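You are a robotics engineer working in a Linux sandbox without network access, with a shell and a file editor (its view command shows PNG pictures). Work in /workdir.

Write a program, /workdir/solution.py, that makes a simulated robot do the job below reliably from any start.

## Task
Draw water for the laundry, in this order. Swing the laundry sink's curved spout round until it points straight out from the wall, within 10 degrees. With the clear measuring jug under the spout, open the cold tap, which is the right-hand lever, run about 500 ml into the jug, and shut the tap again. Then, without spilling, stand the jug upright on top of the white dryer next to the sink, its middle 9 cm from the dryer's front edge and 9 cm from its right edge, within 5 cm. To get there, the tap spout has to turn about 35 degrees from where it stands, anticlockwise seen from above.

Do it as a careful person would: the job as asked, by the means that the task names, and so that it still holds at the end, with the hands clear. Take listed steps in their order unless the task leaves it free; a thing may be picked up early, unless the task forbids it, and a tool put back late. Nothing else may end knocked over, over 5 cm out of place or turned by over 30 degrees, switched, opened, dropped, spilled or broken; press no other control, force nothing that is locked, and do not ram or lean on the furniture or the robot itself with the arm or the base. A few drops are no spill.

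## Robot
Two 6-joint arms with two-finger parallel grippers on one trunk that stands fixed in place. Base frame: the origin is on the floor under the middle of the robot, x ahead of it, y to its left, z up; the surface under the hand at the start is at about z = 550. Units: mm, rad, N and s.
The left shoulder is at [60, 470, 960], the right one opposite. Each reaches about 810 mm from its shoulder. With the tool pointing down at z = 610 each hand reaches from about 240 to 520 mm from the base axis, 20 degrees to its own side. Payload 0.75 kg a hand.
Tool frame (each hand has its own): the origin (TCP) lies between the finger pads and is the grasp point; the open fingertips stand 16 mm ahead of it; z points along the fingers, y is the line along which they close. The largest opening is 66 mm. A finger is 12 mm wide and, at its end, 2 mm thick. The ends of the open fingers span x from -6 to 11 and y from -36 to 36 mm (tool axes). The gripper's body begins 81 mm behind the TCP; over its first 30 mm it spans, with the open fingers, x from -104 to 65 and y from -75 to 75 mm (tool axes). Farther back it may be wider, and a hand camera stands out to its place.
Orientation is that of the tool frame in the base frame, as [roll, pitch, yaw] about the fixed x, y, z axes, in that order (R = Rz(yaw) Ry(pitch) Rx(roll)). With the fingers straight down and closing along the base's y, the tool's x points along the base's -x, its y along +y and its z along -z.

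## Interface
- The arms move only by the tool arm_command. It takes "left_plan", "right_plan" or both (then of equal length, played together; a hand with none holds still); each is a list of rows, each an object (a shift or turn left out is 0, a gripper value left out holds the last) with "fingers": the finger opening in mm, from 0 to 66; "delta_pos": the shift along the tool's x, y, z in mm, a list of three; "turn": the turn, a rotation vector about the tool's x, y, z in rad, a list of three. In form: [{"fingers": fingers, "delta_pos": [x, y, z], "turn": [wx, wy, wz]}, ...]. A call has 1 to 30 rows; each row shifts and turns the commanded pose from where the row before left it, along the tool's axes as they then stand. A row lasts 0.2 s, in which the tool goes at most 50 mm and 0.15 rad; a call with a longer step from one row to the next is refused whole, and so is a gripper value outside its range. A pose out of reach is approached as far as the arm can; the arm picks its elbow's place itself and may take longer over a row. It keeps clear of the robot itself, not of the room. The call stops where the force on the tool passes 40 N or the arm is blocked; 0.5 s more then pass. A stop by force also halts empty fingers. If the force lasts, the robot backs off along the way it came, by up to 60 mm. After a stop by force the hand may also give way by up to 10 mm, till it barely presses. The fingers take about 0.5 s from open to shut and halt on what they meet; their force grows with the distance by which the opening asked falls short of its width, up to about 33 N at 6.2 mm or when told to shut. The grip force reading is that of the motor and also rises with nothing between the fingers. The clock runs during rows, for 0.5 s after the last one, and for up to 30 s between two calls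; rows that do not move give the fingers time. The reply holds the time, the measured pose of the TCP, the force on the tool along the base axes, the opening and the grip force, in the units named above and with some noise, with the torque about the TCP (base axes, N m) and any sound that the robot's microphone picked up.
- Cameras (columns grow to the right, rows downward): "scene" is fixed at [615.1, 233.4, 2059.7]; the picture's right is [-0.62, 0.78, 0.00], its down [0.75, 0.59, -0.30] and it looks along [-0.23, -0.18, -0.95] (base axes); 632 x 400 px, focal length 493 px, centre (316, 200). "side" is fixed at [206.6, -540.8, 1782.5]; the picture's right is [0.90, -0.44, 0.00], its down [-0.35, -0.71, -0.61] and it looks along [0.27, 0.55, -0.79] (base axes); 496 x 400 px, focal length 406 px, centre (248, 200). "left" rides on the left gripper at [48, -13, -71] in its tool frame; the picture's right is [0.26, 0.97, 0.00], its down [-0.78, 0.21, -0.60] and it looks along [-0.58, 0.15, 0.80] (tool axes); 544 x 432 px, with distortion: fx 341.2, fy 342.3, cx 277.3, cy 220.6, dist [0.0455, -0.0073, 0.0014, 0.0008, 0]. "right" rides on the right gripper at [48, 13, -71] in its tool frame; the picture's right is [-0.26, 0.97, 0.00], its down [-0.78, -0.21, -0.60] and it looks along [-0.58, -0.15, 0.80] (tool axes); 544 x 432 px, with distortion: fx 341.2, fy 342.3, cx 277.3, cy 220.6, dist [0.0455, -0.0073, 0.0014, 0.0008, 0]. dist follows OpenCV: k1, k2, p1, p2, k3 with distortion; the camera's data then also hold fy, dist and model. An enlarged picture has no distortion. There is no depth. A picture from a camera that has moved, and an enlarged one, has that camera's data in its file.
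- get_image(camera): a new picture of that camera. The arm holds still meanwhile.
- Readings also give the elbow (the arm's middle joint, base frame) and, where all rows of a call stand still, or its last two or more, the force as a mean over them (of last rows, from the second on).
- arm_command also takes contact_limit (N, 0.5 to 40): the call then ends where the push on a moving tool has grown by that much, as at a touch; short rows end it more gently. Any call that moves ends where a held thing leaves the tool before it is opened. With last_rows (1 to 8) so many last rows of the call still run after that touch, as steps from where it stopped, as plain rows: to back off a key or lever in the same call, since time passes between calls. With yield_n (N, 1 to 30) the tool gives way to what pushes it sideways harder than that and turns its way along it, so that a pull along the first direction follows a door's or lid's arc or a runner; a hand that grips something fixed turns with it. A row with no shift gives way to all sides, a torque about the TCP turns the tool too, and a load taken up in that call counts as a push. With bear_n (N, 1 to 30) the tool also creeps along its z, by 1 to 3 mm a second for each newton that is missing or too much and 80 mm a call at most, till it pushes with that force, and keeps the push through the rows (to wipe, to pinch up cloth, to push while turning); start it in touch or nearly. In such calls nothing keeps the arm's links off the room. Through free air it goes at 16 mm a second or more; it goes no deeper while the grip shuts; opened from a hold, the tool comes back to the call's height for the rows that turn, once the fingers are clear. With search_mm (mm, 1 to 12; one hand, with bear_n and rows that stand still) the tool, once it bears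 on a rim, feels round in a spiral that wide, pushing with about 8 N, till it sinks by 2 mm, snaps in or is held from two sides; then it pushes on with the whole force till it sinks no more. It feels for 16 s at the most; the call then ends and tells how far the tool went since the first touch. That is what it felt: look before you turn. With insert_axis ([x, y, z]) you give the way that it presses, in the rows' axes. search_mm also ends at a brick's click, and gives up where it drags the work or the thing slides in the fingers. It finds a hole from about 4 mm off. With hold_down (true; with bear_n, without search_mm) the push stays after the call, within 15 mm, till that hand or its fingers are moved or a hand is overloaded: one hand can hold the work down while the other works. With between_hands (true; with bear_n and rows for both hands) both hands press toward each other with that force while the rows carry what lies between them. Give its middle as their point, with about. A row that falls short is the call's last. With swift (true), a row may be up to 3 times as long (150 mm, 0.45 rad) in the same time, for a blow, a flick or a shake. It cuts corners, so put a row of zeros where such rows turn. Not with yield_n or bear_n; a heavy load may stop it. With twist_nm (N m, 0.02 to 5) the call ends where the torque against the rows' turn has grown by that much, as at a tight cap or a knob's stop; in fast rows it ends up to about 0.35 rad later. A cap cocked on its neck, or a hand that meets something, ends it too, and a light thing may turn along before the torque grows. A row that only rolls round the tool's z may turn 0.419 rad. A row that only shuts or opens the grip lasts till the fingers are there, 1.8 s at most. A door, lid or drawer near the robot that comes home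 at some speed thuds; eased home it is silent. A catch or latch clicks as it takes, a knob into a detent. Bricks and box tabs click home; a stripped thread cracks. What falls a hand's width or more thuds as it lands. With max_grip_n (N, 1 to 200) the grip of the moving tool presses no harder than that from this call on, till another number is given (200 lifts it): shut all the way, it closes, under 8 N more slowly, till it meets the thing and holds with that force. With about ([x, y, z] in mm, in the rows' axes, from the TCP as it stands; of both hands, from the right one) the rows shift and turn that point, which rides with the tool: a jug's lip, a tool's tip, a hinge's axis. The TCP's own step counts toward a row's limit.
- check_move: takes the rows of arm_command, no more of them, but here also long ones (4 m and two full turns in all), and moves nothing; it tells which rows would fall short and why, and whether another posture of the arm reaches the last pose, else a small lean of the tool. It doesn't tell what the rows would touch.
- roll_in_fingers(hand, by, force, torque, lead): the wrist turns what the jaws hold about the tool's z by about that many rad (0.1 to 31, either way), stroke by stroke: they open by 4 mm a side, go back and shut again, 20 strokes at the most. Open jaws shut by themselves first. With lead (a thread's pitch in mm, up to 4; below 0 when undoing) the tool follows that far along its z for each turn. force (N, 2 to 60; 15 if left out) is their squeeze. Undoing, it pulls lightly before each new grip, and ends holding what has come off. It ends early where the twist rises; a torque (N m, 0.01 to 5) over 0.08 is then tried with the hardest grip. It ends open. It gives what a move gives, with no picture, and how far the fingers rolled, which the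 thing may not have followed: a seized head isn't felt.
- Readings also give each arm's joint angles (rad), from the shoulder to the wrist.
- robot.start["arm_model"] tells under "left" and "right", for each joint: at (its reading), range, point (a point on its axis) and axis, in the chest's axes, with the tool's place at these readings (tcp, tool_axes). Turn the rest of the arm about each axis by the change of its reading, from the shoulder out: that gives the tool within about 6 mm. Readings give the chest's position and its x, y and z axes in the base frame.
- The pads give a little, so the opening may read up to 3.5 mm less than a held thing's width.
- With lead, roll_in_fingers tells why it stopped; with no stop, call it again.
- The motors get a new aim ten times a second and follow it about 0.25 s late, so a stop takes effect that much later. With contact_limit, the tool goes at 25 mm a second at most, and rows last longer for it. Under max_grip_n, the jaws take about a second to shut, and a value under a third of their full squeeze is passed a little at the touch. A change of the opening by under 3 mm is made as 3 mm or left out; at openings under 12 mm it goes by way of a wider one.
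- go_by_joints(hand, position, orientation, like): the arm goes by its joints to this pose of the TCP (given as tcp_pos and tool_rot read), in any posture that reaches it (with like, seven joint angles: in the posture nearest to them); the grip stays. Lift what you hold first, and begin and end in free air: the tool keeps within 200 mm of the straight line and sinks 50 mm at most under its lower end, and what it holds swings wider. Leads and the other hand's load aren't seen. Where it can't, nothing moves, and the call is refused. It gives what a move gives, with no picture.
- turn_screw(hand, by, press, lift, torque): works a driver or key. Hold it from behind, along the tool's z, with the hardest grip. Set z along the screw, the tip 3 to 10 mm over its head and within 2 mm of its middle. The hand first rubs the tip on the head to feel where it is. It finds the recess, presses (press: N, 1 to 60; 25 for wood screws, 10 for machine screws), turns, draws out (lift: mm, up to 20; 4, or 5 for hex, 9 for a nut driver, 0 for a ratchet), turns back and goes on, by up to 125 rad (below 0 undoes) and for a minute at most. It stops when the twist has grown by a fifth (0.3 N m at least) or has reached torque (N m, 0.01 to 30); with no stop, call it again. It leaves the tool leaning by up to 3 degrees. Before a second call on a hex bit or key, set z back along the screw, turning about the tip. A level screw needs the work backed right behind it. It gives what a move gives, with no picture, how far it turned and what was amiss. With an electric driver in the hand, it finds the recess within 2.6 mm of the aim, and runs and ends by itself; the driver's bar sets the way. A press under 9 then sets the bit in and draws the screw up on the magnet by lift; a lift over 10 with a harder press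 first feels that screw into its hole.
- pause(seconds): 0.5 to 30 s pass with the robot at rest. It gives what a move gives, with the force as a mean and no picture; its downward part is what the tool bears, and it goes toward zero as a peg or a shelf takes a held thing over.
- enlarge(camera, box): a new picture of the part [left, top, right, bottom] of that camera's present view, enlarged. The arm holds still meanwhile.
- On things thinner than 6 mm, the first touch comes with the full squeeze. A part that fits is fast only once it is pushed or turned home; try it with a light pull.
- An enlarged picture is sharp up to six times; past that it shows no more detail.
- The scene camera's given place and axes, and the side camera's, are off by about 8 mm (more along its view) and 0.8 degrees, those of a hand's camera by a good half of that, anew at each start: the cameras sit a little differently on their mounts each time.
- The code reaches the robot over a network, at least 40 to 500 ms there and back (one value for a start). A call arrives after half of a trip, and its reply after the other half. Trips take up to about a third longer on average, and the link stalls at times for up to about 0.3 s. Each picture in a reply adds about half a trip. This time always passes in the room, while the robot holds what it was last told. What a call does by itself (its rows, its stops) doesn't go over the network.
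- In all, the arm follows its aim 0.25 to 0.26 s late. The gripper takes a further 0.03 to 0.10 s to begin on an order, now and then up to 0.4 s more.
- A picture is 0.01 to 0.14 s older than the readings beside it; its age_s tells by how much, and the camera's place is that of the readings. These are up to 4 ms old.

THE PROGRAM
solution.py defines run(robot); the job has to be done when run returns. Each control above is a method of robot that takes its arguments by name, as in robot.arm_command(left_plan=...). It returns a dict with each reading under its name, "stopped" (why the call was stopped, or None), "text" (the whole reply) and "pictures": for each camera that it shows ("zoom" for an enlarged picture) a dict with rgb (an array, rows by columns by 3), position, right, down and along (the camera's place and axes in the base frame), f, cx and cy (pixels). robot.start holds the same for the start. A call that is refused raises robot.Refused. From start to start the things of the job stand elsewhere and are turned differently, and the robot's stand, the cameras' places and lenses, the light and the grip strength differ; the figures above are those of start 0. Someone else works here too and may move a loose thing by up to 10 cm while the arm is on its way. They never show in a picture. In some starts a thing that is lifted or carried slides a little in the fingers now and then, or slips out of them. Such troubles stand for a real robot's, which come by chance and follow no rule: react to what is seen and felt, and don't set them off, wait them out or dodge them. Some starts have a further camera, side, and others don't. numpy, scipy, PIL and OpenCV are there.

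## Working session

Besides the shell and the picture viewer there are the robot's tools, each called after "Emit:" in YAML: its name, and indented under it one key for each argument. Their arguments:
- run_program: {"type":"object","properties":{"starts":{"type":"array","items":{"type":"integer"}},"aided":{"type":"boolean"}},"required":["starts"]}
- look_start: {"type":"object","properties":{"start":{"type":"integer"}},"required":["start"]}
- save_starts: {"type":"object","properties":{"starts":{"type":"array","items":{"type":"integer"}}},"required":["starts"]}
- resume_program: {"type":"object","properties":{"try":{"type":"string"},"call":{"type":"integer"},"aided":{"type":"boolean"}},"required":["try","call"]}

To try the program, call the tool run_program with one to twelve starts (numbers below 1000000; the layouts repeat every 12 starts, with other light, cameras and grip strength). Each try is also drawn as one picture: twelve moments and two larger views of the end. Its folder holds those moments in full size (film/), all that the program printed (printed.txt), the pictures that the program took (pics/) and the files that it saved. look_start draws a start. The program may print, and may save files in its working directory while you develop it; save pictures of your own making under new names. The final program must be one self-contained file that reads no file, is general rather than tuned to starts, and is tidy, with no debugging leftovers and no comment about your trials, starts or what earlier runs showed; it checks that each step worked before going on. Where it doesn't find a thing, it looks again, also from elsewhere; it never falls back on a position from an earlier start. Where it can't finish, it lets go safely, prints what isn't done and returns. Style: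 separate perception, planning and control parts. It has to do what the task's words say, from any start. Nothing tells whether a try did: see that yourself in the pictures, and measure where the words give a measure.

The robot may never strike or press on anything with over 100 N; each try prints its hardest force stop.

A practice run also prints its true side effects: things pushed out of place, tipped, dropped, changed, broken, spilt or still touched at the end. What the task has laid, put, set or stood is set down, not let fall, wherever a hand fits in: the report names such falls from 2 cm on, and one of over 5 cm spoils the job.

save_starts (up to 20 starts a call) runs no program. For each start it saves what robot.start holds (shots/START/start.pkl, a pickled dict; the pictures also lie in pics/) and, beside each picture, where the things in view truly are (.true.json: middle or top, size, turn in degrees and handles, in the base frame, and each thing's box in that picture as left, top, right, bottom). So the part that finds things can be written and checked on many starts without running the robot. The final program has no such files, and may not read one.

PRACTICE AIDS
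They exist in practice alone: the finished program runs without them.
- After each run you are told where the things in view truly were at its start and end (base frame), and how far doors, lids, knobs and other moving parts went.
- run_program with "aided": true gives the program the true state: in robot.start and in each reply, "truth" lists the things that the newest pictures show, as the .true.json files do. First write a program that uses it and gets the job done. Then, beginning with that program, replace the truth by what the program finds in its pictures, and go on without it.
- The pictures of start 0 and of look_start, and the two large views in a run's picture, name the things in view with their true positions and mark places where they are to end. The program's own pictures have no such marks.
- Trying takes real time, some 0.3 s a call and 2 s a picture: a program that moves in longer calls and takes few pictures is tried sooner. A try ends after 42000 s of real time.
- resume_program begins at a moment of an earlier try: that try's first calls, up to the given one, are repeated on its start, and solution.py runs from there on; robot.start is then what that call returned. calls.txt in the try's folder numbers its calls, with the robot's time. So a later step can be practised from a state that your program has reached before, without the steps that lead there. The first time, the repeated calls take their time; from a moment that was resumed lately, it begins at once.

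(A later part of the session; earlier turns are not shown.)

```bash
cd /workdir; ls; ls dev dev/src runs; wc -l dev/src/*.py; cat dev/build.py; cat dev/src/00_head.py dev/src/10_geometry.py
```

```text
dev
pics
runs
shots
solution.py
start0
dev:
__pycache__
arm.py
build.py
cam.py
data.py
fake.py
fitsink.py
hooks.py
ident.py
kin.py
lib.py
m.png
m_left.png
m_right.png
m_scene.png
m_side.png
mont.py
reg.pkl
right2.png
scene2.png
side2.png
sinkfit.pkl
src
summ.py
t1.py
t10.py
t11.py
t12.py
t13.py
t14.py
t2.py
t3.py
t4.py
t5.py
t6.py
t7.py
t8.py
t9.py
tilt.txt
vis.py
x_data.py
x_full.py

dev/src:
00_head.py
10_geometry.py
20_vision.py
30_things.py
40_eyes.py
45_planning.py
50_control.py
60_job.py

runs:
002_start2
003_start2
004_start8
005_start8
006_start15
006_start6
007_start8
008_start8
009_start8
010_start1
010_start22
010_start8
011_start1
011_start10
011_start8
012_start12
012_start15
012_start20
012_start21
012_start22
012_start30
   13 dev/src/00_head.py
  129 dev/src/10_geometry.py
  199 dev/src/20_vision.py
  232 dev/src/30_things.py
  145 dev/src/40_eyes.py
  115 dev/src/45_planning.py
  136 dev/src/50_control.py
  269 dev/src/60_job.py
 1238 total
import sys,glob,os
d=os.path.dirname(os.path.abspath(__file__))
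parts=[open(f).read().rstrip('\n') for f in sorted(glob.glob(d+'/src/*.py'))]
lib='\n\n\n'.join(parts)+'\n'
open(d+'/lib.py','w').write(lib)
if len(sys.argv)>1:
    extra='' if sys.argv[1]=='final' else '\n\n'+open(d+'/hooks.py').read()+'\n\n'+open(d+'/'+sys.argv[1]).read()
    open(d+'/../solution.py','w').write(lib+extra)
"""Draw half a litre of cold water into the measuring jug and stand the jug on the dryer.

Lengths are in mm, angles in rad, and places in the robot's base frame unless said otherwise.
"""

import cv2
import numpy as np
from numpy import radians
from scipy.ndimage import map_coordinates
from scipy.spatial.transform import Rotation

VOLUME = 500.0              # ml
SPOT_FROM_EDGES = 90.0      # of the jug's middle, from the dryer's front and right edges
# --------------------------------------------------------------------------------------
# Geometry
# --------------------------------------------------------------------------------------

UP = np.array([0.0, 0.0, 1.0])


class Failure(Exception):
    """A step of the job that cannot be finished."""


def unit(vector):
    vector = np.asarray(vector, float)
    return vector / np.linalg.norm(vector, axis=-1, keepdims=True)


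def wrap(angle):
    return (angle + np.pi) % (2 * np.pi) - np.pi


def rot_y(angle):
    c, s = np.cos(angle), np.sin(angle)
    return np.array([[c, 0, s], [0, 1, 0], [-s, 0, c]])


def rot_z(angle):
    c, s = np.cos(angle), np.sin(angle)
    return np.array([[c, -s, 0], [s, c, 0], [0, 0, 1]])


def from_rotvec(vector):
    return Rotation.from_rotvec(vector).as_matrix()


def to_rotvec(matrix):
    return Rotation.from_matrix(matrix).as_rotvec()


def tool_axes(heading, tilt, roll=0.0):
    """Fingers leaning by `tilt` from straight down toward `heading`."""
    return rot_z(heading) @ rot_y(np.pi - tilt) @ rot_z(roll)


def bearing(vector):
    return np.arctan2(vector[1], vector[0])


class Frame:
    """An upright frame: a place and a turn about the vertical."""

    def __init__(self, x, y, yaw=0.0, z=0.0):
        self.origin = np.array([x, y, z], float)
        self.yaw = float(wrap(yaw))
        self.axes = rot_z(yaw)

    def to_base(self, points):
        return np.asarray(points, float) @ self.axes.T + self.origin

    def to_local(self, points):
        return (np.asarray(points, float) - self.origin) @ self.axes

    def vector(self):
        return np.array([self.origin[0], self.origin[1], self.yaw])


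class Chain:
    """Kinematics of one arm: waist, shoulder and elbow, then a roll-pitch-roll wrist."""

    JOINTS = [0, 1, 3, 4, 5, 6]

    def __init__(self, start, hand):
        model = start["arm_model"][hand]
        at = np.array(model["at"])[self.JOINTS]
        points = np.array(model["point"])[self.JOINTS]
        self.sense = np.sign(model["axis"][0][2])
        self.limits = np.array(model["range"])[self.JOINTS]
        self.shoulder = points[1] + start["chest position"]
        self.upper = (points[2] - points[1]) @ rot_z(self.sense * at[0]) @ rot_y(at[1])
        self.forearm = np.linalg.norm(points[4] - points[2])
        self.hand = np.linalg.norm(model["tcp"] - points[4])

    def links(self, q):
        """Elbow, wrist, TCP, the tool's axes and the six joint axes."""
        waist = rot_z(self.sense * q[0])
        fore = waist @ rot_y(q[1] + q[2])
        rolled = fore @ rot_z(self.sense * q[3])
        axes = rolled @ rot_y(q[4]) @ rot_z(self.sense * q[5])
        elbow = self.shoulder + waist @ rot_y(q[1]) @ self.upper
        wrist = elbow + self.forearm * fore[:, 2]
        joint_axes = np.array([self.sense * UP, waist[:, 1], waist[:, 1],
                               self.sense * fore[:, 2], rolled[:, 1], self.sense * axes[:, 2]])
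        return elbow, wrist, wrist + self.hand * axes[:, 2], axes, joint_axes

    def pose(self, q):
        return self.links(q)[2:4]

    def jacobian(self, q, point):
        """Shift of a point that rides on the tool, and the tool's turn, per joint."""
        elbow, wrist, _, _, joint_axes = self.links(q)
        pivots = np.array([self.shoulder, self.shoulder, elbow, wrist, wrist, wrist])
        return np.vstack([np.cross(joint_axes, point - pivots).T, joint_axes.T])

    def stretch(self, position, axes):
        """Distance from the shoulder to the wrist."""
        return np.linalg.norm(position - self.hand * axes[:, 2] - self.shoulder)

    def solve(self, position, axes, near=None):
        """Elbow-up joints for a pose, the wrist nearest to `near`; None if out of reach."""
        reach = position - self.hand * axes[:, 2] - self.shoulder
        span, upper = np.linalg.norm(reach), np.linalg.norm(self.upper)
        cosine = (span ** 2 - upper ** 2 - self.forearm ** 2) / (2 * upper * self.forearm)
        if abs(cosine) >= 1:
            return None
        bend = np.arccos(cosine)
        lean = np.arccos(reach[2] / span) - np.arctan2(self.forearm * np.sin(bend),
                                                       upper + self.forearm * cosine)
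        crank = np.arctan2(self.upper[0], self.upper[2])
        wrist = (rot_z(bearing(reach)) @ rot_y(lean + bend)).T @ axes
        near = np.zeros(6) if near is None else near
        options = []
        for side in (1, -1):
            pitch = side * np.arccos(np.clip(wrist[2, 2], -1, 1))
            roll = bearing(side * wrist[:, 2]) if abs(pitch) > 1e-3 else self.sense * near[3]
            twist = bearing(((rot_z(roll) @ rot_y(pitch)).T @ wrist)[:, 0])
            q = np.array([bearing(reach), lean - crank, bend + crank, roll, pitch, twist])
            q[[0, 3, 5]] *= self.sense
            if np.all((q > self.limits[:, 0] + 0.04) & (q < self.limits[:, 1] - 0.04)):
                options.append(q)
        return min(options, key=lambda q: np.abs(q - near)[3:].sum(), default=None)
```

```bash
cd /workdir; cat dev/src/20_vision.py dev/src/30_things.py
```

```text
# --------------------------------------------------------------------------------------
# Perception: matching outlines to pictures
# --------------------------------------------------------------------------------------

class Outline:
    """Points on edges, with their tangents.

    `light` is 1 where the picture is brighter to the left of the tangent, -1 where it is
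    darker there, and 0 where it may be either, or a thin line.
    """

    def __init__(self, points, tangents, light=0):
        self.points = np.asarray(points, float)
        self.tangents = np.asarray(tangents, float)
        self.light = np.zeros(len(self.points)) + light

    @classmethod
    def path(cls, corners, spacing, light=0):
        corners = np.asarray(corners, float)
        steps = np.diff(corners, axis=0)
        run = np.r_[0, np.cumsum(np.linalg.norm(steps, axis=1))]
        count = max(1, round(run[-1] / spacing))
        at = (np.arange(count) + 0.5) * run[-1] / count
        points = np.column_stack([np.interp(at, run, axis) for axis in corners.T])
        return cls(points, unit(steps[np.searchsorted(run, at) - 1]), light)

    def __add__(self, other):
        return Outline(np.vstack([self.points, other.points]),
                       np.vstack([self.tangents, other.tangents]),
                       np.r_[self.light, other.light])

    def only(self, keep):
        return Outline(self.points[keep], self.tangents[keep], self.light[keep])

    def placed(self, origin, axes):
        return Outline(self.points @ axes.T + origin, self.tangents @ axes.T, self.light)


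def arc(x, y, z, radius, first=0.0, last=2 * np.pi, count=49):
    angles = np.linspace(first, last, count)
    return np.column_stack([x + radius * np.cos(angles), y + radius * np.sin(angles),
                            np.full(count, z)])


def tube(corners, eye, spacing, half_width, half_depth, light=0):
    """The two sides of a bent tube as an eye sees them; its width lies along y."""
    core = Outline.path(corners, spacing)
    across = unit(np.cross(core.tangents, core.points - eye))
    deep = unit(np.cross(core.tangents, [0, 1, 0]))
    wide = np.cross(deep, core.tangents)
    a, b = (half * np.sum(across * axis, axis=1, keepdims=True)
            for half, axis in ((half_width, wide), (half_depth, deep)))
    side = (half_width * a * wide + half_depth * b * deep) / np.hypot(a, b)
    return (Outline(core.points + side, core.tangents, light)
            + Outline(core.points - side, core.tangents, -light))


class View:
    """A picture, freed of distortion, with its camera's pose and its edges."""

    def __init__(self, picture):
        self.position = np.array(picture["position"], float)
        left, _, right = np.linalg.svd(
            np.column_stack([picture["right"], picture["down"], picture["along"]]))
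        self.axes = left @ right
        self.focal = np.array([picture["f"], picture.get("fy", picture["f"])])
        self.centre = np.array([picture["cx"], picture["cy"]]) - 0.5
        self.rgb = np.asarray(picture["rgb"])
        self.size = np.array(self.rgb.shape[1::-1])
        if "dist" in picture:
            lens = np.diag(np.r_[self.focal, 1])
            lens[:2, 2] = self.centre
            maps = cv2.initUndistortRectifyMap(lens, np.array(picture["dist"], float), None, lens,
                                               tuple(self.size.tolist()), cv2.CV_32FC1)
            self.rgb = cv2.remap(self.rgb, *maps, cv2.INTER_CUBIC, borderMode=cv2.BORDER_REPLICATE)
        self.grey = np.log(self.rgb.astype(np.float32).mean(axis=2) + 30)
        self.free = np.ones(self.grey.shape, np.float32)
        self.match = 0.0
        self._edges = {}

    def edges(self, blur=0.0):
        """Per pixel: the way the brightness rises, and the lie of fine lines as a double angle.

        Both level off at 1, so that the faint edges of clear plastic count as much as bold ones.
        """
        if 0.0 not in self._edges:
            sharp = smooth(self.grey, 0.9)
            rise_y, rise_x = np.gradient(sharp)
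            rise = np.dstack([rise_x, rise_y]) / (np.hypot(rise_x, rise_y) + 0.02)[..., None]
            dy, dx = np.gradient(sharp - smooth(self.grey, 2.5))
            xx, yy, xy = (smooth(product, 1.3) for product in (dx * dx, dy * dy, dx * dy))
            grain = np.percentile(xx + yy, 35) + 2e-8
            lines = np.dstack([xx - yy, 2 * xy]) / (xx + yy + 5 * grain)[..., None]
            self._edges[0.0] = np.dstack([rise, lines]) * self.free[..., None]
        if blur not in self._edges:
            self._edges[blur] = smooth(self._edges[0.0], blur)
        return self._edges[blur]

    def move(self, error):
        self.position = self.position + error[:3]
        self.axes = from_rotvec(error[3:]) @ self.axes

    def hide(self, polygon):
        """Leave out what lies within a polygon of the room."""
        self.free = cv2.fillPoly(self.free.copy(), [np.round(self.project(polygon)).astype(np.int32)], 0)
        self._edges = {}
        return self

    def project(self, points):
        local = (np.asarray(points, float) - self.position) @ self.axes
        return self.centre + self.focal * local[..., :2] / np.maximum(local[..., 2:], 1.0)

    def shows(self, points):
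        return sample(self.free, self.project(points)) > 0.5

    def trace(self, points, tangents):
        """Pixels of edge points, and the direction to their left in the picture."""
        pixels = self.project(points)
        ahead = self.project(points + tangents) - pixels
        return pixels, unit(ahead[..., ::-1] * [1, -1] + 1e-9)

    def evidence(self, pixels, normals, light=0, blur=0.0):
        """How well an edge shows at these pixels, from -1 to 1."""
        field = sample(self.edges(blur), pixels)
        x, y = normals[..., 0], normals[..., 1]
        return np.where(light, light * (field[..., 0] * x + field[..., 1] * y),
                        field[..., 2] * (x * x - y * y) + field[..., 3] * 2 * x * y)

    def score(self, outline, blur=0.0):
        return self.evidence(*self.trace(outline.points, outline.tangents), outline.light, blur).mean()


def smooth(image, sigma):
    return cv2.GaussianBlur(image, (0, 0), sigma)


def sample(image, pixels):
    """Values between the pixels; zero outside the picture."""
    spots = np.clip(pixels, -9, 9999).astype(np.float32)
    rows = spots.reshape(-1, spots.shape[-2] if spots.ndim > 1 else 1, 2)
    values = cv2.remap(image, rows, None, cv2.INTER_LINEAR)
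    return values.reshape(spots.shape[:-1] + image.shape[2:])


def grid(*axes):
    return np.stack(np.meshgrid(*axes, indexing="ij"), axis=-1).reshape(-1, len(axes))


def span(half, step):
    return np.arange(-(half // step), half // step + 1) * step


def scan(view, outline, origins, axes, blur):
    """Mean evidence for an outline at each of many placements."""
    scores = []
    for first in range(0, len(origins), 1000):
        turned = np.swapaxes(axes[first:first + 1000], 1, 2)
        points = outline.points @ turned + origins[first:first + 1000, None]
        scores.append(view.evidence(*view.trace(points, outline.tangents @ turned),
                                    blur=blur).mean(axis=1))
    return np.concatenate(scores)


def refine(model, start, mean, covariance, reaches=(5, 4, 3, 2, 2)):
    """Draw outlines onto the nearest edges, under a Gaussian prior on their parameters.

    `model(parameters, guess)` lists pairs of view and outline, where `guess` settles which
    points are in sight. Returns the parameters, their covariance and the mean evidence.
    """
    best, prior = np.array(start, float), np.linalg.inv(covariance)
    nudges = np.diag(np.sqrt(np.diag(covariance)) * 1e-3)
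    for reach in reaches:
        shifts = np.arange(-reach, reach + 0.01, 0.25)
        slopes, gaps, trust, shown = [], [], [], []
        nudged = [model(best + nudge, best) for nudge in nudges]
        for index, (view, outline) in enumerate(model(best, best)):
            if not len(outline.points):
                continue
            pixels, normals = view.trace(outline.points, outline.tangents)
            profile = view.evidence(pixels[:, None] + shifts[:, None] * normals[:, None],
                                    normals[:, None], outline.light[:, None])
            peak = (profile - 0.1 * (shifts / reach) ** 2).argmax(axis=1)
            strength = profile[np.arange(len(peak)), peak]
            moved = [pairs[index][1].points for pairs in nudged]
            slopes.append(np.sum((view.project(moved) - pixels) * normals, axis=2).T)
            gaps.append(shifts[peak])
            trust.append(np.clip(strength - 0.1, 0, 0.5) * (np.abs(shifts[peak]) < reach))
            shown.append(profile[:, np.abs(shifts) <= 1].max(axis=1))
        if not gaps:
            return best, covariance, 0.0
        slopes = np.vstack(slopes) / np.diag(nudges)
        gaps, trust, step = np.concatenate(gaps), np.concatenate(trust), np.zeros(len(best))
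        for _ in range(4):
            weights = trust / (1 + ((gaps - slopes @ step) / (0.4 * reach)) ** 2) ** 2
            information = slopes.T * weights @ slopes + prior
            step = np.linalg.solve(information, slopes.T * weights @ gaps + prior @ (mean - best))
        best = best + step
    shown = np.concatenate(shown)
    return best, np.linalg.inv(information), shown.sum() / (len(shown) + 8)
# --------------------------------------------------------------------------------------
# Perception: the things of the job
# --------------------------------------------------------------------------------------

class Sink(Frame):
    """The sink, as a frame under the tap's pivot with x toward the wall."""

    FLOOR, RIM = 551.0, 860.0
    FRONT, BACK, SIDE, WALL = -545.0, -54.7, 280.4, 8.5     # outside of the rim, its width
    FLOOR_FRONT, FLOOR_BACK, FLOOR_SIDE = -505.0, -87.0, 255.0
    LEDGE_BACK, LEDGE_SIDE = 52.0, 277.6
    DRAIN = np.array([-269.0, 0.0, 552.0])
    SPOUT_REACH, SPOUT_KNEE, OUTLET = 190.0, 1114.0, 1061.0
    LEVER_HUB, LEVER_LENGTH = 910.0, 87.0

    @classmethod
    def outline(cls):
        def rim(inset):
            corners = [(cls.BACK - 38, cls.SIDE - 38), (cls.FRONT + 38, cls.SIDE - 38),
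                       (cls.FRONT + 38, 38 - cls.SIDE), (cls.BACK - 38, 38 - cls.SIDE)]
            return np.vstack([arc(x, y, cls.RIM, 38 - inset, i * np.pi / 2, (i + 1) * np.pi / 2, 7)
                              for i, (x, y) in enumerate(corners)])

        inner = rim(cls.WALL)
        ledge = [[x, y * cls.LEDGE_SIDE, cls.RIM] for x, y in
                 ((-42, -1), (cls.LEDGE_BACK, -1), (cls.LEDGE_BACK, 1), (-42, 1))]
        return (Outline.path(rim(0), 16, 1) + Outline.path(np.vstack([inner, inner[0]]), 16, -1)
                + Outline.path(ledge, 16, 1) + Outline.path(arc(*cls.DRAIN, 30.2), 6, -1)
                + Outline.path(arc(*cls.DRAIN, 20.4), 8, 1))

    def in_sight(self, eye, points):
        """Which points the sink's own walls do not hide from an eye."""
        eye, points = self.to_local(eye), self.to_local(points)
        low = points[:, 2] < self.RIM - 20
        if eye[2] < self.RIM + 20:
            return low
        x, y, _ = (points + (self.RIM - points[:, 2:]) / (eye[2] - points[:, 2:]) * (eye - points)).T
        return ~low | ((x > self.FRONT + self.WALL) & (x < self.BACK)
                       & (np.abs(y) < self.SIDE - self.WALL))

    def landmarks(self, eye):
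        outline = self.outline().placed(self.origin, self.axes)
        return outline.only(self.in_sight(eye, outline.points))

    def drain_disc(self):
        return self.to_base(arc(*self.DRAIN, 47))

    def clearance(self, points):
        """The least gap between points and the sink's inner walls."""
        x, y, z = self.to_local(points).T
        front, back, side = (np.interp(z, [self.FLOOR, self.RIM], limits) for limits in (
            (self.FLOOR_FRONT, self.FRONT + self.WALL), (self.FLOOR_BACK, self.BACK - self.WALL),
            (self.FLOOR_SIDE, self.SIDE - self.WALL)))
        return np.min([x - front, back - x, side - np.abs(y)])

    def spout_point(self, angle, height):
        """On the line through the outlet; the angle is 0 when the spout points straight out."""
        return self.to_base(rot_z(angle) @ [-self.SPOUT_REACH, 0, height])

    def spout_angle_at(self, point):
        return bearing(-self.to_local(point))

    def spout_outline(self, eye, angle):
        bend = self.SPOUT_REACH / 2
        arch = arc(-bend, self.SPOUT_KNEE, 0, bend, 0.6, np.pi, 20)[:, [0, 2, 1]]
        axes = self.axes @ rot_z(angle)
        return tube(np.vstack([arch, [-self.SPOUT_REACH, 0, self.OUTLET]]),
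                    (eye - self.origin) @ axes, 8, 10.5, 10.5).placed(self.origin, axes)

    def lever_point(self, angle, radius):
        """On the cold lever, which is shut at angle 0 and opens away from the wall."""
        return self.to_base([-radius * np.sin(angle), -60.7 - 0.184 * radius,
                             self.LEVER_HUB + radius * np.cos(angle)])

    def lever_angle_at(self, point):
        x, _, z = self.to_local(point)
        return np.arctan2(-x, z - self.LEVER_HUB)

    def lever_outline(self, eye, angle):
        ends = [self.lever_point(angle, radius) for radius in (25, self.LEVER_LENGTH - 2)]
        return tube(ends, eye, 3, 5, 5)


def find_angle(view, outline_at, angles, blur):
    """The angle at which a turning part shows best, and how well."""
    scores = [view.score(outline_at(view.position, angle), blur) for angle in angles]
    return angles[np.argmax(scores)], max(scores)


def find_upright(view, outline, xs, ys, yaws, blur):
    """The places of a grid where an outline shows best, the best first."""
    places = grid(xs, ys, yaws)
    scores = scan(view, outline, places * [1, 1, 0], from_rotvec(places * [0, 0, 1]), blur)
    return places[np.argsort(-scores)]


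def find_sink(picture):
    """The sink in the picture of a fixed camera, with the quality of the match."""
    view, outline = View(picture), Sink.outline()
    sparse = outline.only(np.arange(len(outline.points)) % 2 == 0)
    rough = find_upright(view, sparse, 800 + span(160, 10), -250 + span(250, 10),
                         span(radians(16), radians(2)), 2.0)[0]

    def model(place, guess):
        frame, guessed = Sink(*place), Sink(*guess)
        points = guessed.to_base(outline.points)
        keep = view.shows(points) & guessed.in_sight(view.position, points)
        return [(view, outline.only(keep).placed(frame.origin, frame.axes))]

    place, _, match = refine(model, rough, rough, np.diag([15, 15, radians(2)]) ** 2)
    return Sink(*place), match


class Jug(Frame):
    """The jug, as a frame in the middle of its base with x toward its handle."""

    HEIGHT, TOP_RADIUS, FOOT_RADIUS, WALL, BOTTOM = 145.5, 59.7, 50.0, 2.5, 4.0
    LIP, LIP_WIDTH = 12.0, 0.31
    HANDLE = np.array([[62, 0, 134], [84, 0, 134], [92, 0, 130], [96, 0, 121], [94, 0, 36]])
    SCALE = np.array([5.5, 22.5, 38.1, 53.7, 68.4, 82.5, 96.2, 109.7, 122.5])   # every 125 ml

    @classmethod
    def radius(cls, height):
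        return cls.FOOT_RADIUS + (cls.TOP_RADIUS - cls.FOOT_RADIUS) * height / cls.HEIGHT

    @classmethod
    def body(cls, eye, lip=0.0):
        rim = arc(0, 0, cls.HEIGHT, cls.TOP_RADIUS, count=97)
        bulge = lip * np.exp(-(np.linspace(-np.pi, np.pi, 97) / cls.LIP_WIDTH) ** 2)
        rim[:, :2] *= 1 + bulge[:, None] / cls.TOP_RADIUS
        outline = Outline.path(rim, 6) + Outline.path(arc(0, 0, cls.BOTTOM, cls.FOOT_RADIUS), 9)
        half = np.arccos(min(cls.radius(eye[2]) / np.hypot(*eye[:2]), 1.0))
        for angle in bearing(eye) + np.array([half, -half]):
            ends = np.array([[cls.radius(height), 0, height] for height in (10.0, 130.0)])
            outline += Outline.path(ends @ rot_z(angle).T, 8)
        return outline

    def outline(self, eye):
        eye = self.to_local(eye)
        outline = self.body(eye, self.LIP) + tube(self.HANDLE, eye, 6, 12, 4.5)
        for index, height in enumerate(self.SCALE[1:]):
            end = radians(-94 if index % 2 else -102)
            outline += Outline.path(arc(0, 0, height, self.radius(height), radians(-111), end, 4), 4)
        return outline.placed(self.origin, self.axes)


def fit_jug(views, jug, reaches=(7, 5, 4, 3, 2)):
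    """Refine a jug's place; returns it with the match in the parts that are in sight."""
    height = jug.origin[2]

    def model(place, guess):
        return [(view, Jug(*place, height).outline(view.position).only(
            view.shows(Jug(*guess, height).outline(view.position).points))) for view in views]

    place, _, match = refine(model, jug.vector(), jug.vector(),
                             np.diag([6, 6, radians(8)]) ** 2, reaches)
    return Jug(*place, height), match


def jug_score(views, jug, blur):
    return np.mean([view.score(jug.outline(view.position), blur) for view in views])


def find_jug(views, middle, half):
    """The upright jug within `half` of a point of the surface it stands on, and its score."""
    places = middle + grid(span(half, 3.0), span(half, 3.0), [0.0])
    scores = np.zeros(len(places))
    blurs = [1.5 * view.focal[0] / np.linalg.norm(middle - view.position) for view in views]
    for view, blur in zip(views, blurs):
        eye = view.position - middle
        body = Jug.body(np.array([np.hypot(*eye[:2]), 0, eye[2]]))
        facing = np.outer(bearing((view.position - places).T), UP)
        scores += scan(view, body, places, from_rotvec(facing), blur)
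    found = []
    for _ in range(3):
        x, y, z = place = places[scores.argmax()]
        scores[np.linalg.norm(places - place, axis=1) < 12] = -np.inf
        turned = [Jug(x, y, yaw, z) for yaw in radians(np.arange(0, 360, 4))]
        jug = max(turned, key=lambda jug: jug_score(views, jug, np.mean(blurs)))
        found.append(fit_jug(views, jug)[0])
    return max(((jug, jug_score(views, jug, 0.0)) for jug in found), key=lambda pair: pair[1])


def water_in(view, jug):
    """Millilitres in the jug, from the blue-green disc of the water's surface; 0 if none shows."""
    red, green, _ = np.moveaxis(np.log(smooth(view.rgb.astype(np.float32), 1.2) + 4), 2, 0)
    heights = np.arange(Jug.BOTTOM, Jug.HEIGHT - 5, 0.5)

    def tint(margin):
        rings = [arc(0, 0, height, Jug.radius(height) - Jug.WALL + margin) for height in heights]
        return sample(green - red, view.project(jug.to_base(rings)))

    contrast = np.clip(tint(-3) - tint(3), -0.05, 0.05).mean(axis=1)
    if contrast.max() < 0.015:
        return 0.0
    return np.interp(heights[contrast.argmax()], Jug.SCALE, 125 * np.arange(len(Jug.SCALE)))


class Dryer(Frame):
    """The dryer, as a frame in the front right corner of its top."""

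    TOP = 850.0
    EDGES = Outline.path([[0, 420, 0], [0, 10, 0]], 10, 1) + Outline.path([[10, 0, 0], [480, 0, 0]], 10, 1)

    def outline(self):
        return self.EDGES.placed(self.origin, self.axes)


def find_dryer(views, sink):
    """The dryer to the left of the sink, with the quality of the match."""
    corners = sink.to_base(grid(Sink.FRONT + span(100, 2.5), Sink.SIDE + 140 + span(110, 2.5), [Dryer.TOP]))
    best = max((scores.max(), *corners[scores.argmax(), :2], yaw)
               for yaw in sink.yaw + span(radians(6), radians(0.75))
               for scores in [sum(view.evidence(*view.trace(
                   Dryer(0, 0, yaw).outline().points + corners[:, None], Dryer(0, 0, yaw).outline().tangents),
                   1, 1.0).mean(axis=1) for view in views)])
    rough = np.array(best[1:])

    def model(place, guess):
        return [(view, Dryer(*place, Dryer.TOP).outline().only(
            view.shows(Dryer(*guess, Dryer.TOP).outline().points))) for view in views]

    place, _, match = refine(model, rough, rough, np.diag([4, 4, radians(1)]) ** 2, (3, 2, 2))
    return Dryer(*place, Dryer.TOP), match


def clutter(view, spots, radius):
    """For each spot of a plain top, the share of the disc round it that shows texture or edges."""
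    detail = np.abs(smooth(view.grey, 1.0) - smooth(view.grey, 2.0))
    disc = grid(span(radius, 3.0), span(radius, 3.0), [0.0])
    disc = disc[np.linalg.norm(disc, axis=1) < radius]
    return (sample(detail, view.project(spots[:, None] + disc)) > 0.012).mean(axis=1)
```

```bash
cd /workdir; cat dev/src/40_eyes.py dev/src/45_planning.py dev/src/50_control.py
```

```text
# --------------------------------------------------------------------------------------
# Perception: where the cameras and the hands truly are
# --------------------------------------------------------------------------------------

def as_seen(outline, view, error):
    """Move an outline so that the view shows it as a camera that is off by `error` would."""
    return outline.placed(-view.position - error[:3], np.eye(3)).placed(
        view.position, from_rotvec(-error[3:]))


def register(view, outline, covariance):
    """Error of a camera's pose (shift, turn), found from an outline of known place."""
    turn_spread = np.sqrt(np.trace(covariance[3:, 3:]) / 3)
    start = np.zeros(6)
    if turn_spread > radians(0.5):
        rays = outline.placed(-view.position, np.eye(3))
        rays = rays.only(unit(rays.points) @ view.axes[:, 2] > 0.5)
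        half = 3.5 * turn_spread
        turns = grid(span(half, radians(0.6)), span(half, radians(0.6)),
                     span(half, radians(1.4))) @ view.axes.T
        if len(rays.points):
            origins = np.tile(view.position, (len(turns), 1))
            start[3:] = turns[scan(view, rays, origins, from_rotvec(-turns), 2.5).argmax()]

    def model(error, guess):
        return [(view, as_seen(outline, view, error).only(
            view.shows(as_seen(outline, view, guess).points)))]

    return refine(model, start, np.zeros(6), covariance, (7, 6, 4, 3, 3, 2, 2))


def finger_outline():
    """The ends of the open fingers as the hand's camera sees them, in the tool frame."""
    def finger(side):
        upper, lower = np.array([8.5, 33.0 * side, 15.6]), np.array([-1.7, 33.0 * side, 15.6])
        outer = upper + [0, side, 0]
        return (Outline.path([outer + [5.8, 14.0 * side, -30], outer], 2.5, -side)
                + Outline.path([upper, lower], 1.3, -side)
                + Outline.path([lower, lower + [-10.3, 2.7 * side, -30]], 2.5, -side))

    return finger(1) + finger(-1)


def mask_fingers(view):
    """Leave out the dark shapes that reach in from the lower border of a hand's picture."""
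    level = np.log(30 + 0.33 * np.percentile(view.rgb.mean(axis=2), 80))
    dark = cv2.morphologyEx((smooth(view.grey, 1.5) < level).astype(np.uint8), cv2.MORPH_OPEN,
                            np.ones((5, 5), np.uint8))
    labels = cv2.connectedComponents(dark)[1]
    third = view.size[1] // 3
    fingers = np.isin(labels, np.r_[labels[-1], labels[third:, 0], labels[third:, -1]]) & (dark > 0)
    view.free = 1 - cv2.dilate(fingers.astype(np.float32), np.ones((9, 9), np.uint8))


class Eye:
    """A hand's camera. Each look at the sink also teaches it the errors of its arm.

    The errors are a shift of the arm's foot, an offset of each joint and the camera's seat
    on the gripper; a Kalman filter keeps them and hands the first two to the arm.
    """

    SPREAD = np.r_[20, 20, 3, radians([1.2, 0.8, 0.8, 2.2, 1.0, 2.2]), [4.5] * 3, radians([0.3] * 3)]
    PER_PICTURE = np.r_[[1.5] * 3, radians([0.25] * 3)]
    GOOD_MATCH = 0.45

    def __init__(self, robot, arm):
        self.robot, self.arm = robot, arm
        self.errors, self.covariance = np.zeros(15), np.diag(self.SPREAD ** 2)
        self.residue = np.zeros(6)      # what the newest picture showed beyond the filter
        self.view = None

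    def _effect(self, view, of_arm=True):
        """Shift and turn of the camera for each of the errors."""
        effect = np.zeros((6, 15))
        effect[:3, 9:12] = effect[3:, 12:] = self.arm.chain.pose(self.arm.read)[1]
        if of_arm:
            effect[:3, :3] = np.eye(3)
            effect[:, 3:9] = self.arm.chain.jacobian(self.arm.read, view.position)
        return effect

    def _learn(self, effect, expected, error, left):
        gain = self.covariance @ effect.T @ np.linalg.inv(expected)
        self.errors = self.errors + gain @ error
        self.covariance = self.covariance - gain @ (expected - left) @ gain.T
        self.arm.shift, self.arm.offset = self.errors[:3], self.errors[3:9]
        return error - effect @ gain @ error

    def _place(self, view):
        view.move(self._effect(view) @ self.errors + self.residue)
        return view

    def find_fingers(self, picture):
        """Learn the camera's seat from where the open fingers show."""
        view = View(picture)
        position, axes = self.arm.chain.pose(self.arm.read)
        fingers = finger_outline().placed(position, axes)
        shifts = grid(span(13, 1.0), span(13, 1.0), span(13.5, 1.5))
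        scores = view.evidence(*view.trace(fingers.points - shifts[:, None], fingers.tangents),
                               fingers.light, blur=2.5).mean(axis=1)
        effect = self._effect(view, of_arm=False)
        expected = effect @ self.covariance @ effect.T + np.diag((self.PER_PICTURE / 3) ** 2)
        error, left, match = refine(lambda error, _: [(view, as_seen(fingers, view, error))],
                                    np.r_[shifts[scores.argmax()], 0, 0, 0], np.zeros(6),
                                    expected, (8, 6, 4, 3, 2))
        if match > 0.7:
            self._learn(effect, expected, error, left)
        return match > 0.7

    def take(self, picture, landmarks=None):
        """Place a picture truly; `landmarks(eye position)` gives the outline to check it by."""
        view = View(picture)
        mask_fingers(view)
        self.residue, effect = np.zeros(6), self._effect(view)
        self._place(view)
        view.match = 0.0
        if landmarks is not None:
            expected = effect @ self.covariance @ effect.T + np.diag(self.PER_PICTURE ** 2)
            error, left, view.match = register(view, landmarks(view.position), expected)
            if view.match > self.GOOD_MATCH and error @ np.linalg.solve(expected, error) < 40:
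                self.residue = self._learn(effect, expected, error, left)
                view.move(error)
            else:
                view.match = 0.0
        self.view = view
        return view

    def look(self, landmarks=None):
        hand = self.arm.hand
        return self.take(self.robot.get_image(camera=hand)["pictures"][hand], landmarks)

    def zoom(self, point, half_height):
        """An enlarged picture round a point, from where the last look was taken."""
        view = self.view
        depth = max((point - view.position) @ view.axes[:, 2], 50.0)
        half = np.clip(half_height * view.focal[1] / depth / view.size[1], 1 / 12, 1 / 2) * view.size
        middle = np.clip(view.project(point), half, view.size - half)
        box = np.r_[np.ceil(middle - half), np.floor(middle + half)].astype(int).tolist()
        return self.take_zoom(self.robot.enlarge(camera=self.arm.hand, box=box)["pictures"]["zoom"])

    def take_zoom(self, picture):
        close = self._place(View(picture))
        rows, columns = np.indices(close.grey.shape)
        rays = (np.dstack([columns, rows]) - close.centre) / close.focal
        close.free = sample(self.view.free, self.view.centre + self.view.focal * rays)
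        return close
# --------------------------------------------------------------------------------------
# Planning
# --------------------------------------------------------------------------------------

HAND_BOX = np.vstack([grid([-104, 65], [-75, 75], [-81, -130]), grid([0], [-50, 50], [0])])
EASY_STRETCH, MOST_STRETCH = 550.0, 590.0


def radial_pose(shoulder, toward, distance, height, tilt):
    """A pose in the arm's own vertical plane, `distance` out on the way to a point."""
    heading = bearing(toward - shoulder)
    position = shoulder + distance * rot_z(heading)[:, 0]
    return np.r_[position[:2], height], tool_axes(heading, tilt)


def distance_out(shoulder, point):
    return np.hypot(*(point - shoulder)[:2])


def backed_off(pose, distance):
    position, axes = pose
    return position - distance * axes[:, 2], axes


def raised(pose, height):
    return pose[0] + height * UP, pose[1]


def held(jug, hold):
    """The tool's pose for a hold that is given in the jug's frame."""
    return jug.to_base(hold[0]), jug.axes @ hold[1]


def watch_pose(shoulder, point, wrist_height, wrist_reach, tilt):
    """For the left camera: over the sink's side, short of the right hand's room."""
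    reach = min(np.sqrt(wrist_reach ** 2 - (wrist_height - shoulder[2]) ** 2),
                distance_out(shoulder, point) - 400)
    return backed_off(radial_pose(shoulder, point, reach, wrist_height, tilt), -200)


def spout_pose(sink, angle):
    return sink.spout_point(angle, 1098), tool_axes(sink.yaw + radians(8), radians(65))


def lever_pose(shoulder, sink, angle):
    """From a little to the right, which keeps the hand out of the stream and the wrist bent."""
    heading = bearing(sink.lever_point(0, 74) - shoulder) + radians(14)
    axes = tool_axes(heading, radians(80))
    return backed_off((sink.lever_point(angle, 74), axes), -5)


def rim_hold(angle, side, lean):
    """A pinch on the jug's wall, `angle` round from the handle."""
    height = Jug.HEIGHT - 13
    slope = np.arctan2(Jug.TOP_RADIUS - Jug.FOOT_RADIUS, Jug.HEIGHT)
    axes = rot_z(angle) @ rot_y(slope) @ tool_axes(side * np.pi / 2, lean)
    return rot_z(angle) @ [Jug.radius(height) - Jug.WALL / 2, 0, height], axes


def handle_hold():
    """Across the handle and down to the wall, which the fingertips prop against the weight."""
    tips = np.array([Jug.radius(82) - 1, 0, 82])
    return backed_off((tips, tool_axes(np.pi, radians(45))), 16)


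def jug_way(shoulder, jug, target, turn):
    """Places of the jug as it is moved and turned just over the sink's floor."""
    count = int(max(np.linalg.norm(target.origin - jug.origin) / 15, abs(turn) / radians(7))) + 2
    inward = unit((shoulder - target.origin) * [1, 1, 0]) * 30 * abs(turn) / np.pi
    return [Jug(*(jug.origin + (target.origin - jug.origin) * s + inward * np.sin(np.pi * s))[:2],
                jug.yaw + turn * s, jug.origin[2]) for s in np.linspace(0, 1, count)]


def plan_shift(arm, sink, jug, target):
    """A rim hold and a way to bring the jug to its target, or as far round as the arm can."""
    def cost(hold, way):
        q, worst = None, 0.0
        for pose in [raised(held(way[0], hold), 60)] + [held(place, hold) for place in way]:
            before, q = q, arm.chain.solve(pose[0] - arm.shift, pose[1], q)
            if q is None or q[4] < radians(20) or sink.clearance(HAND_BOX @ pose[1].T + pose[0]) < 12:
                return np.inf
            if before is not None and np.abs(q - before).max() > 1:
                return np.inf
            worst = max(worst, arm.chain.stretch(pose[0] - arm.shift, pose[1]))
        return np.inf if worst > MOST_STRETCH else max(worst, EASY_STRETCH)

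    angles = radians([40, 55, 70, 85, 100, 115, 130])
    choices = grid(np.r_[angles, -angles], [1, -1], radians([0, 10, -10, 20, -20, 30, -30]))
    for share in (1.0, 0.75, 0.5, 0.25, 0.0):
        way = jug_way(arm.shoulder, jug, target, share * wrap(target.yaw - jug.yaw))
        checked = way[:-1:3] + way[-1:]
        costs = [cost(rim_hold(*choice), checked) + 25 * abs(choice[2]) + 5 * abs(abs(choice[0]) - 1.5)
                 for choice in choices]
        if np.isfinite(min(costs)):
            return rim_hold(*choices[np.argmin(costs)]), way
    raise Failure("the jug stands where the hand cannot take it")


def carry_poses(shoulder, waypoints, step):
    """Tool poses that take the jug's base through waypoints, its handle toward the shoulder."""
    run = np.r_[0, np.cumsum(np.linalg.norm(np.diff(waypoints, axis=0), axis=1))]
    count = int(run[-1] / step) + 3
    eased = np.cumsum(np.minimum(np.minimum(np.arange(count), np.arange(count)[::-1]) + 1, 3))
    places = np.column_stack([np.interp(eased * run[-1] / eased[-1], run, axis)
                              for axis in np.transpose(waypoints)])
    return [held(Jug(x, y, bearing(shoulder - [x, y, z]), z), handle_hold()) for x, y, z in places]


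def choose_spot(view, dryer):
    """The asked place on the dryer, or the nearest within its allowance that is well clear."""
    offsets = grid(span(30, 3.0), span(30, 3.0), [0.0])
    offsets = offsets[np.linalg.norm(offsets, axis=1) <= 30]
    spots = dryer.to_base(offsets + [SPOT_FROM_EDGES, SPOT_FROM_EDGES, 0])
    cost = np.linalg.norm(offsets, axis=1) + 3000 * clutter(view, spots, Jug.FOOT_RADIUS + 20)
    return spots[cost.argmin()]
# --------------------------------------------------------------------------------------
# Control
# --------------------------------------------------------------------------------------

class Arm:
    """One arm, commanded in true poses: it allows for joint errors, friction and load."""

    STIFFNESS = np.array([80.0, 135.0, 165.0, 40.0, 37.0, 20.0])         # N m per rad
    FRICTION = radians([0.15, 0.85, 0.5, 0.25, 0.3, 0.3])                # dead band, each way
    DROOP = radians([0.0, 0.43, 0.17, 0.0, 0.06, 0.0])
    MAX_ROWS = 30

    def __init__(self, robot, hand):
        self.robot, self.hand = robot, hand
        self.chain = Chain(robot.start, hand)
        self.shift = np.zeros(3)            # true place of the arm's foot less the given one
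        self.offset = np.zeros(6)           # true joints less the readings
        self.trim = np.zeros(6)             # what the aim has to add beyond the modelled lead
        self.heading = np.zeros(6)          # the way each joint last moved
        self.weight, self.weight_at = 0.0, np.zeros(3)      # the load, placed in the tool frame
        self.borne = 0.0                    # as much of it as the aim allows for so far
        self._note(robot.start)
        self.aim = self.chain.pose(self.read)
        self.goal = self.read.copy()        # the readings that the aim is meant to give

    def _note(self, reply):
        self.reply = reply
        self.read = np.array(reply[f"{self.hand}_joint angles"])[Chain.JOINTS]
        self.width = reply[f"{self.hand}_gripper_width"]
        self.force = np.array(reply[f"{self.hand}_wrist_force"])
        self.clock = reply["clock"]

    @property
    def joints(self):
        return self.read + self.offset

    @property
    def shoulder(self):
        return self.chain.shoulder + self.shift

    def pose(self, q=None):
        position, axes = self.chain.pose(self.joints if q is None else q)
        return position + self.shift, axes

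    def solve(self, position, axes, near=None):
        q = self.chain.solve(position - self.shift, axes, self.joints if near is None else near)
        if q is None:
            raise Failure(f"the {self.hand} arm cannot reach {np.round(position)}")
        return q

    def _aim_for(self, goal):
        """The pose to command so that the soft joints come to rest at `goal`."""
        step = goal - self.goal
        moves = np.abs(step) > radians(0.04)
        self.heading[moves] = np.sign(step[moves])
        self.goal = goal
        self.borne += np.clip(self.weight - self.borne, -1, 1)
        position, axes = self.chain.pose(goal)
        lever = self.chain.jacobian(goal, position + axes @ self.weight_at)[2] / 1000
        return self.chain.pose(goal + self.FRICTION * self.heading - self.DROOP + self.trim
                               + self.borne * lever / self.STIFFNESS)

    def _rows_to(self, aim):
        (start, start_axes), (end, end_axes) = self.aim, aim
        turn = to_rotvec(start_axes.T @ end_axes)
        count = int(max(np.linalg.norm(end - start) / 48, np.linalg.norm(turn) / 0.14)) + 1
        self.aim = aim
        return [{"delta_pos": ((end - start) / count @ start_axes
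                               @ from_rotvec(turn * i / count)).tolist(),
                 "turn": (turn / count).tolist()} for i in range(count)]

    def _send(self, rows, **options):
        for first in range(0, len(rows), self.MAX_ROWS):
            plan = {f"{self.hand}_plan": rows[first:first + self.MAX_ROWS]}
            self._note(self.robot.arm_command(**plan, **options))
            if self.reply["stopped"]:
                self.aim, self.goal = self.chain.pose(self.read), self.read.copy()
                self.heading[:] = self.trim[:] = self.borne = 0
                return False
        return True

    def follow(self, path, fingers=None, **options):
        """Play true joint angles, one to a row. False if the arm was stopped."""
        rows = [row for q in path for row in self._rows_to(self._aim_for(q - self.offset))]
        if fingers is not None:
            rows[0]["fingers"] = fingers
        return self._send(rows, **options)

    def through(self, poses, **options):
        path = [self.goal + self.offset]
        for position, axes in poses:
            path.append(self.solve(position, axes, path[-1]))
        return self.follow(path[1:], **options)

    def line(self, pose, step=25.0, **options):
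        """Move the TCP along a straight line, `step` mm to a row."""
        position, axes = pose
        start, start_axes = self.pose(self.goal + self.offset)
        turn = to_rotvec(axes @ start_axes.T)
        count = int(max(np.linalg.norm(position - start), 250 * np.linalg.norm(turn)) / step) + 1
        return self.through([(start + (position - start) * s, from_rotvec(turn * s) @ start_axes)
                             for s in np.arange(1, count + 1) / count], **options)

    def go(self, pose):
        """Swing by the joints through free air, to the posture with the least rolled wrist."""
        self.trim[:] = 0
        self.aim = position, axes = self._aim_for(self.solve(*pose, np.zeros(6)) - self.offset)
        like = np.zeros(7)
        like[Chain.JOINTS] = self.goal
        self._note(self.robot.go_by_joints(
            hand=self.hand, position=position.tolist(), like=like.tolist(),
            orientation=Rotation.from_matrix(axes).as_euler("xyz").tolist()))
        if self.reply["stopped"]:
            raise Failure(f"the {self.hand} arm met something on its way")

    def miss(self):
        return np.linalg.norm(self.chain.pose(self.goal)[0] - self.chain.pose(self.read)[0])

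    def settle(self, tolerance=2.0, tries=2):
        """Take out what is left between the goal and the readings."""
        for _ in range(tries):
            if self.miss() < tolerance:
                break
            error = self.goal - self.read
            off = np.abs(error) > radians(0.1)
            self.trim[off] += error[off]
            self.heading[off] = np.sign(error[off])
            self.follow([self.goal + self.offset])

    def grip(self, opening, force=200):
        self._send([{"fingers": opening}, {}], max_grip_n=force)
        return self.width

    def wait(self):
        """Stand still for a moment, which also renews the readings."""
        self._send([{}])
```

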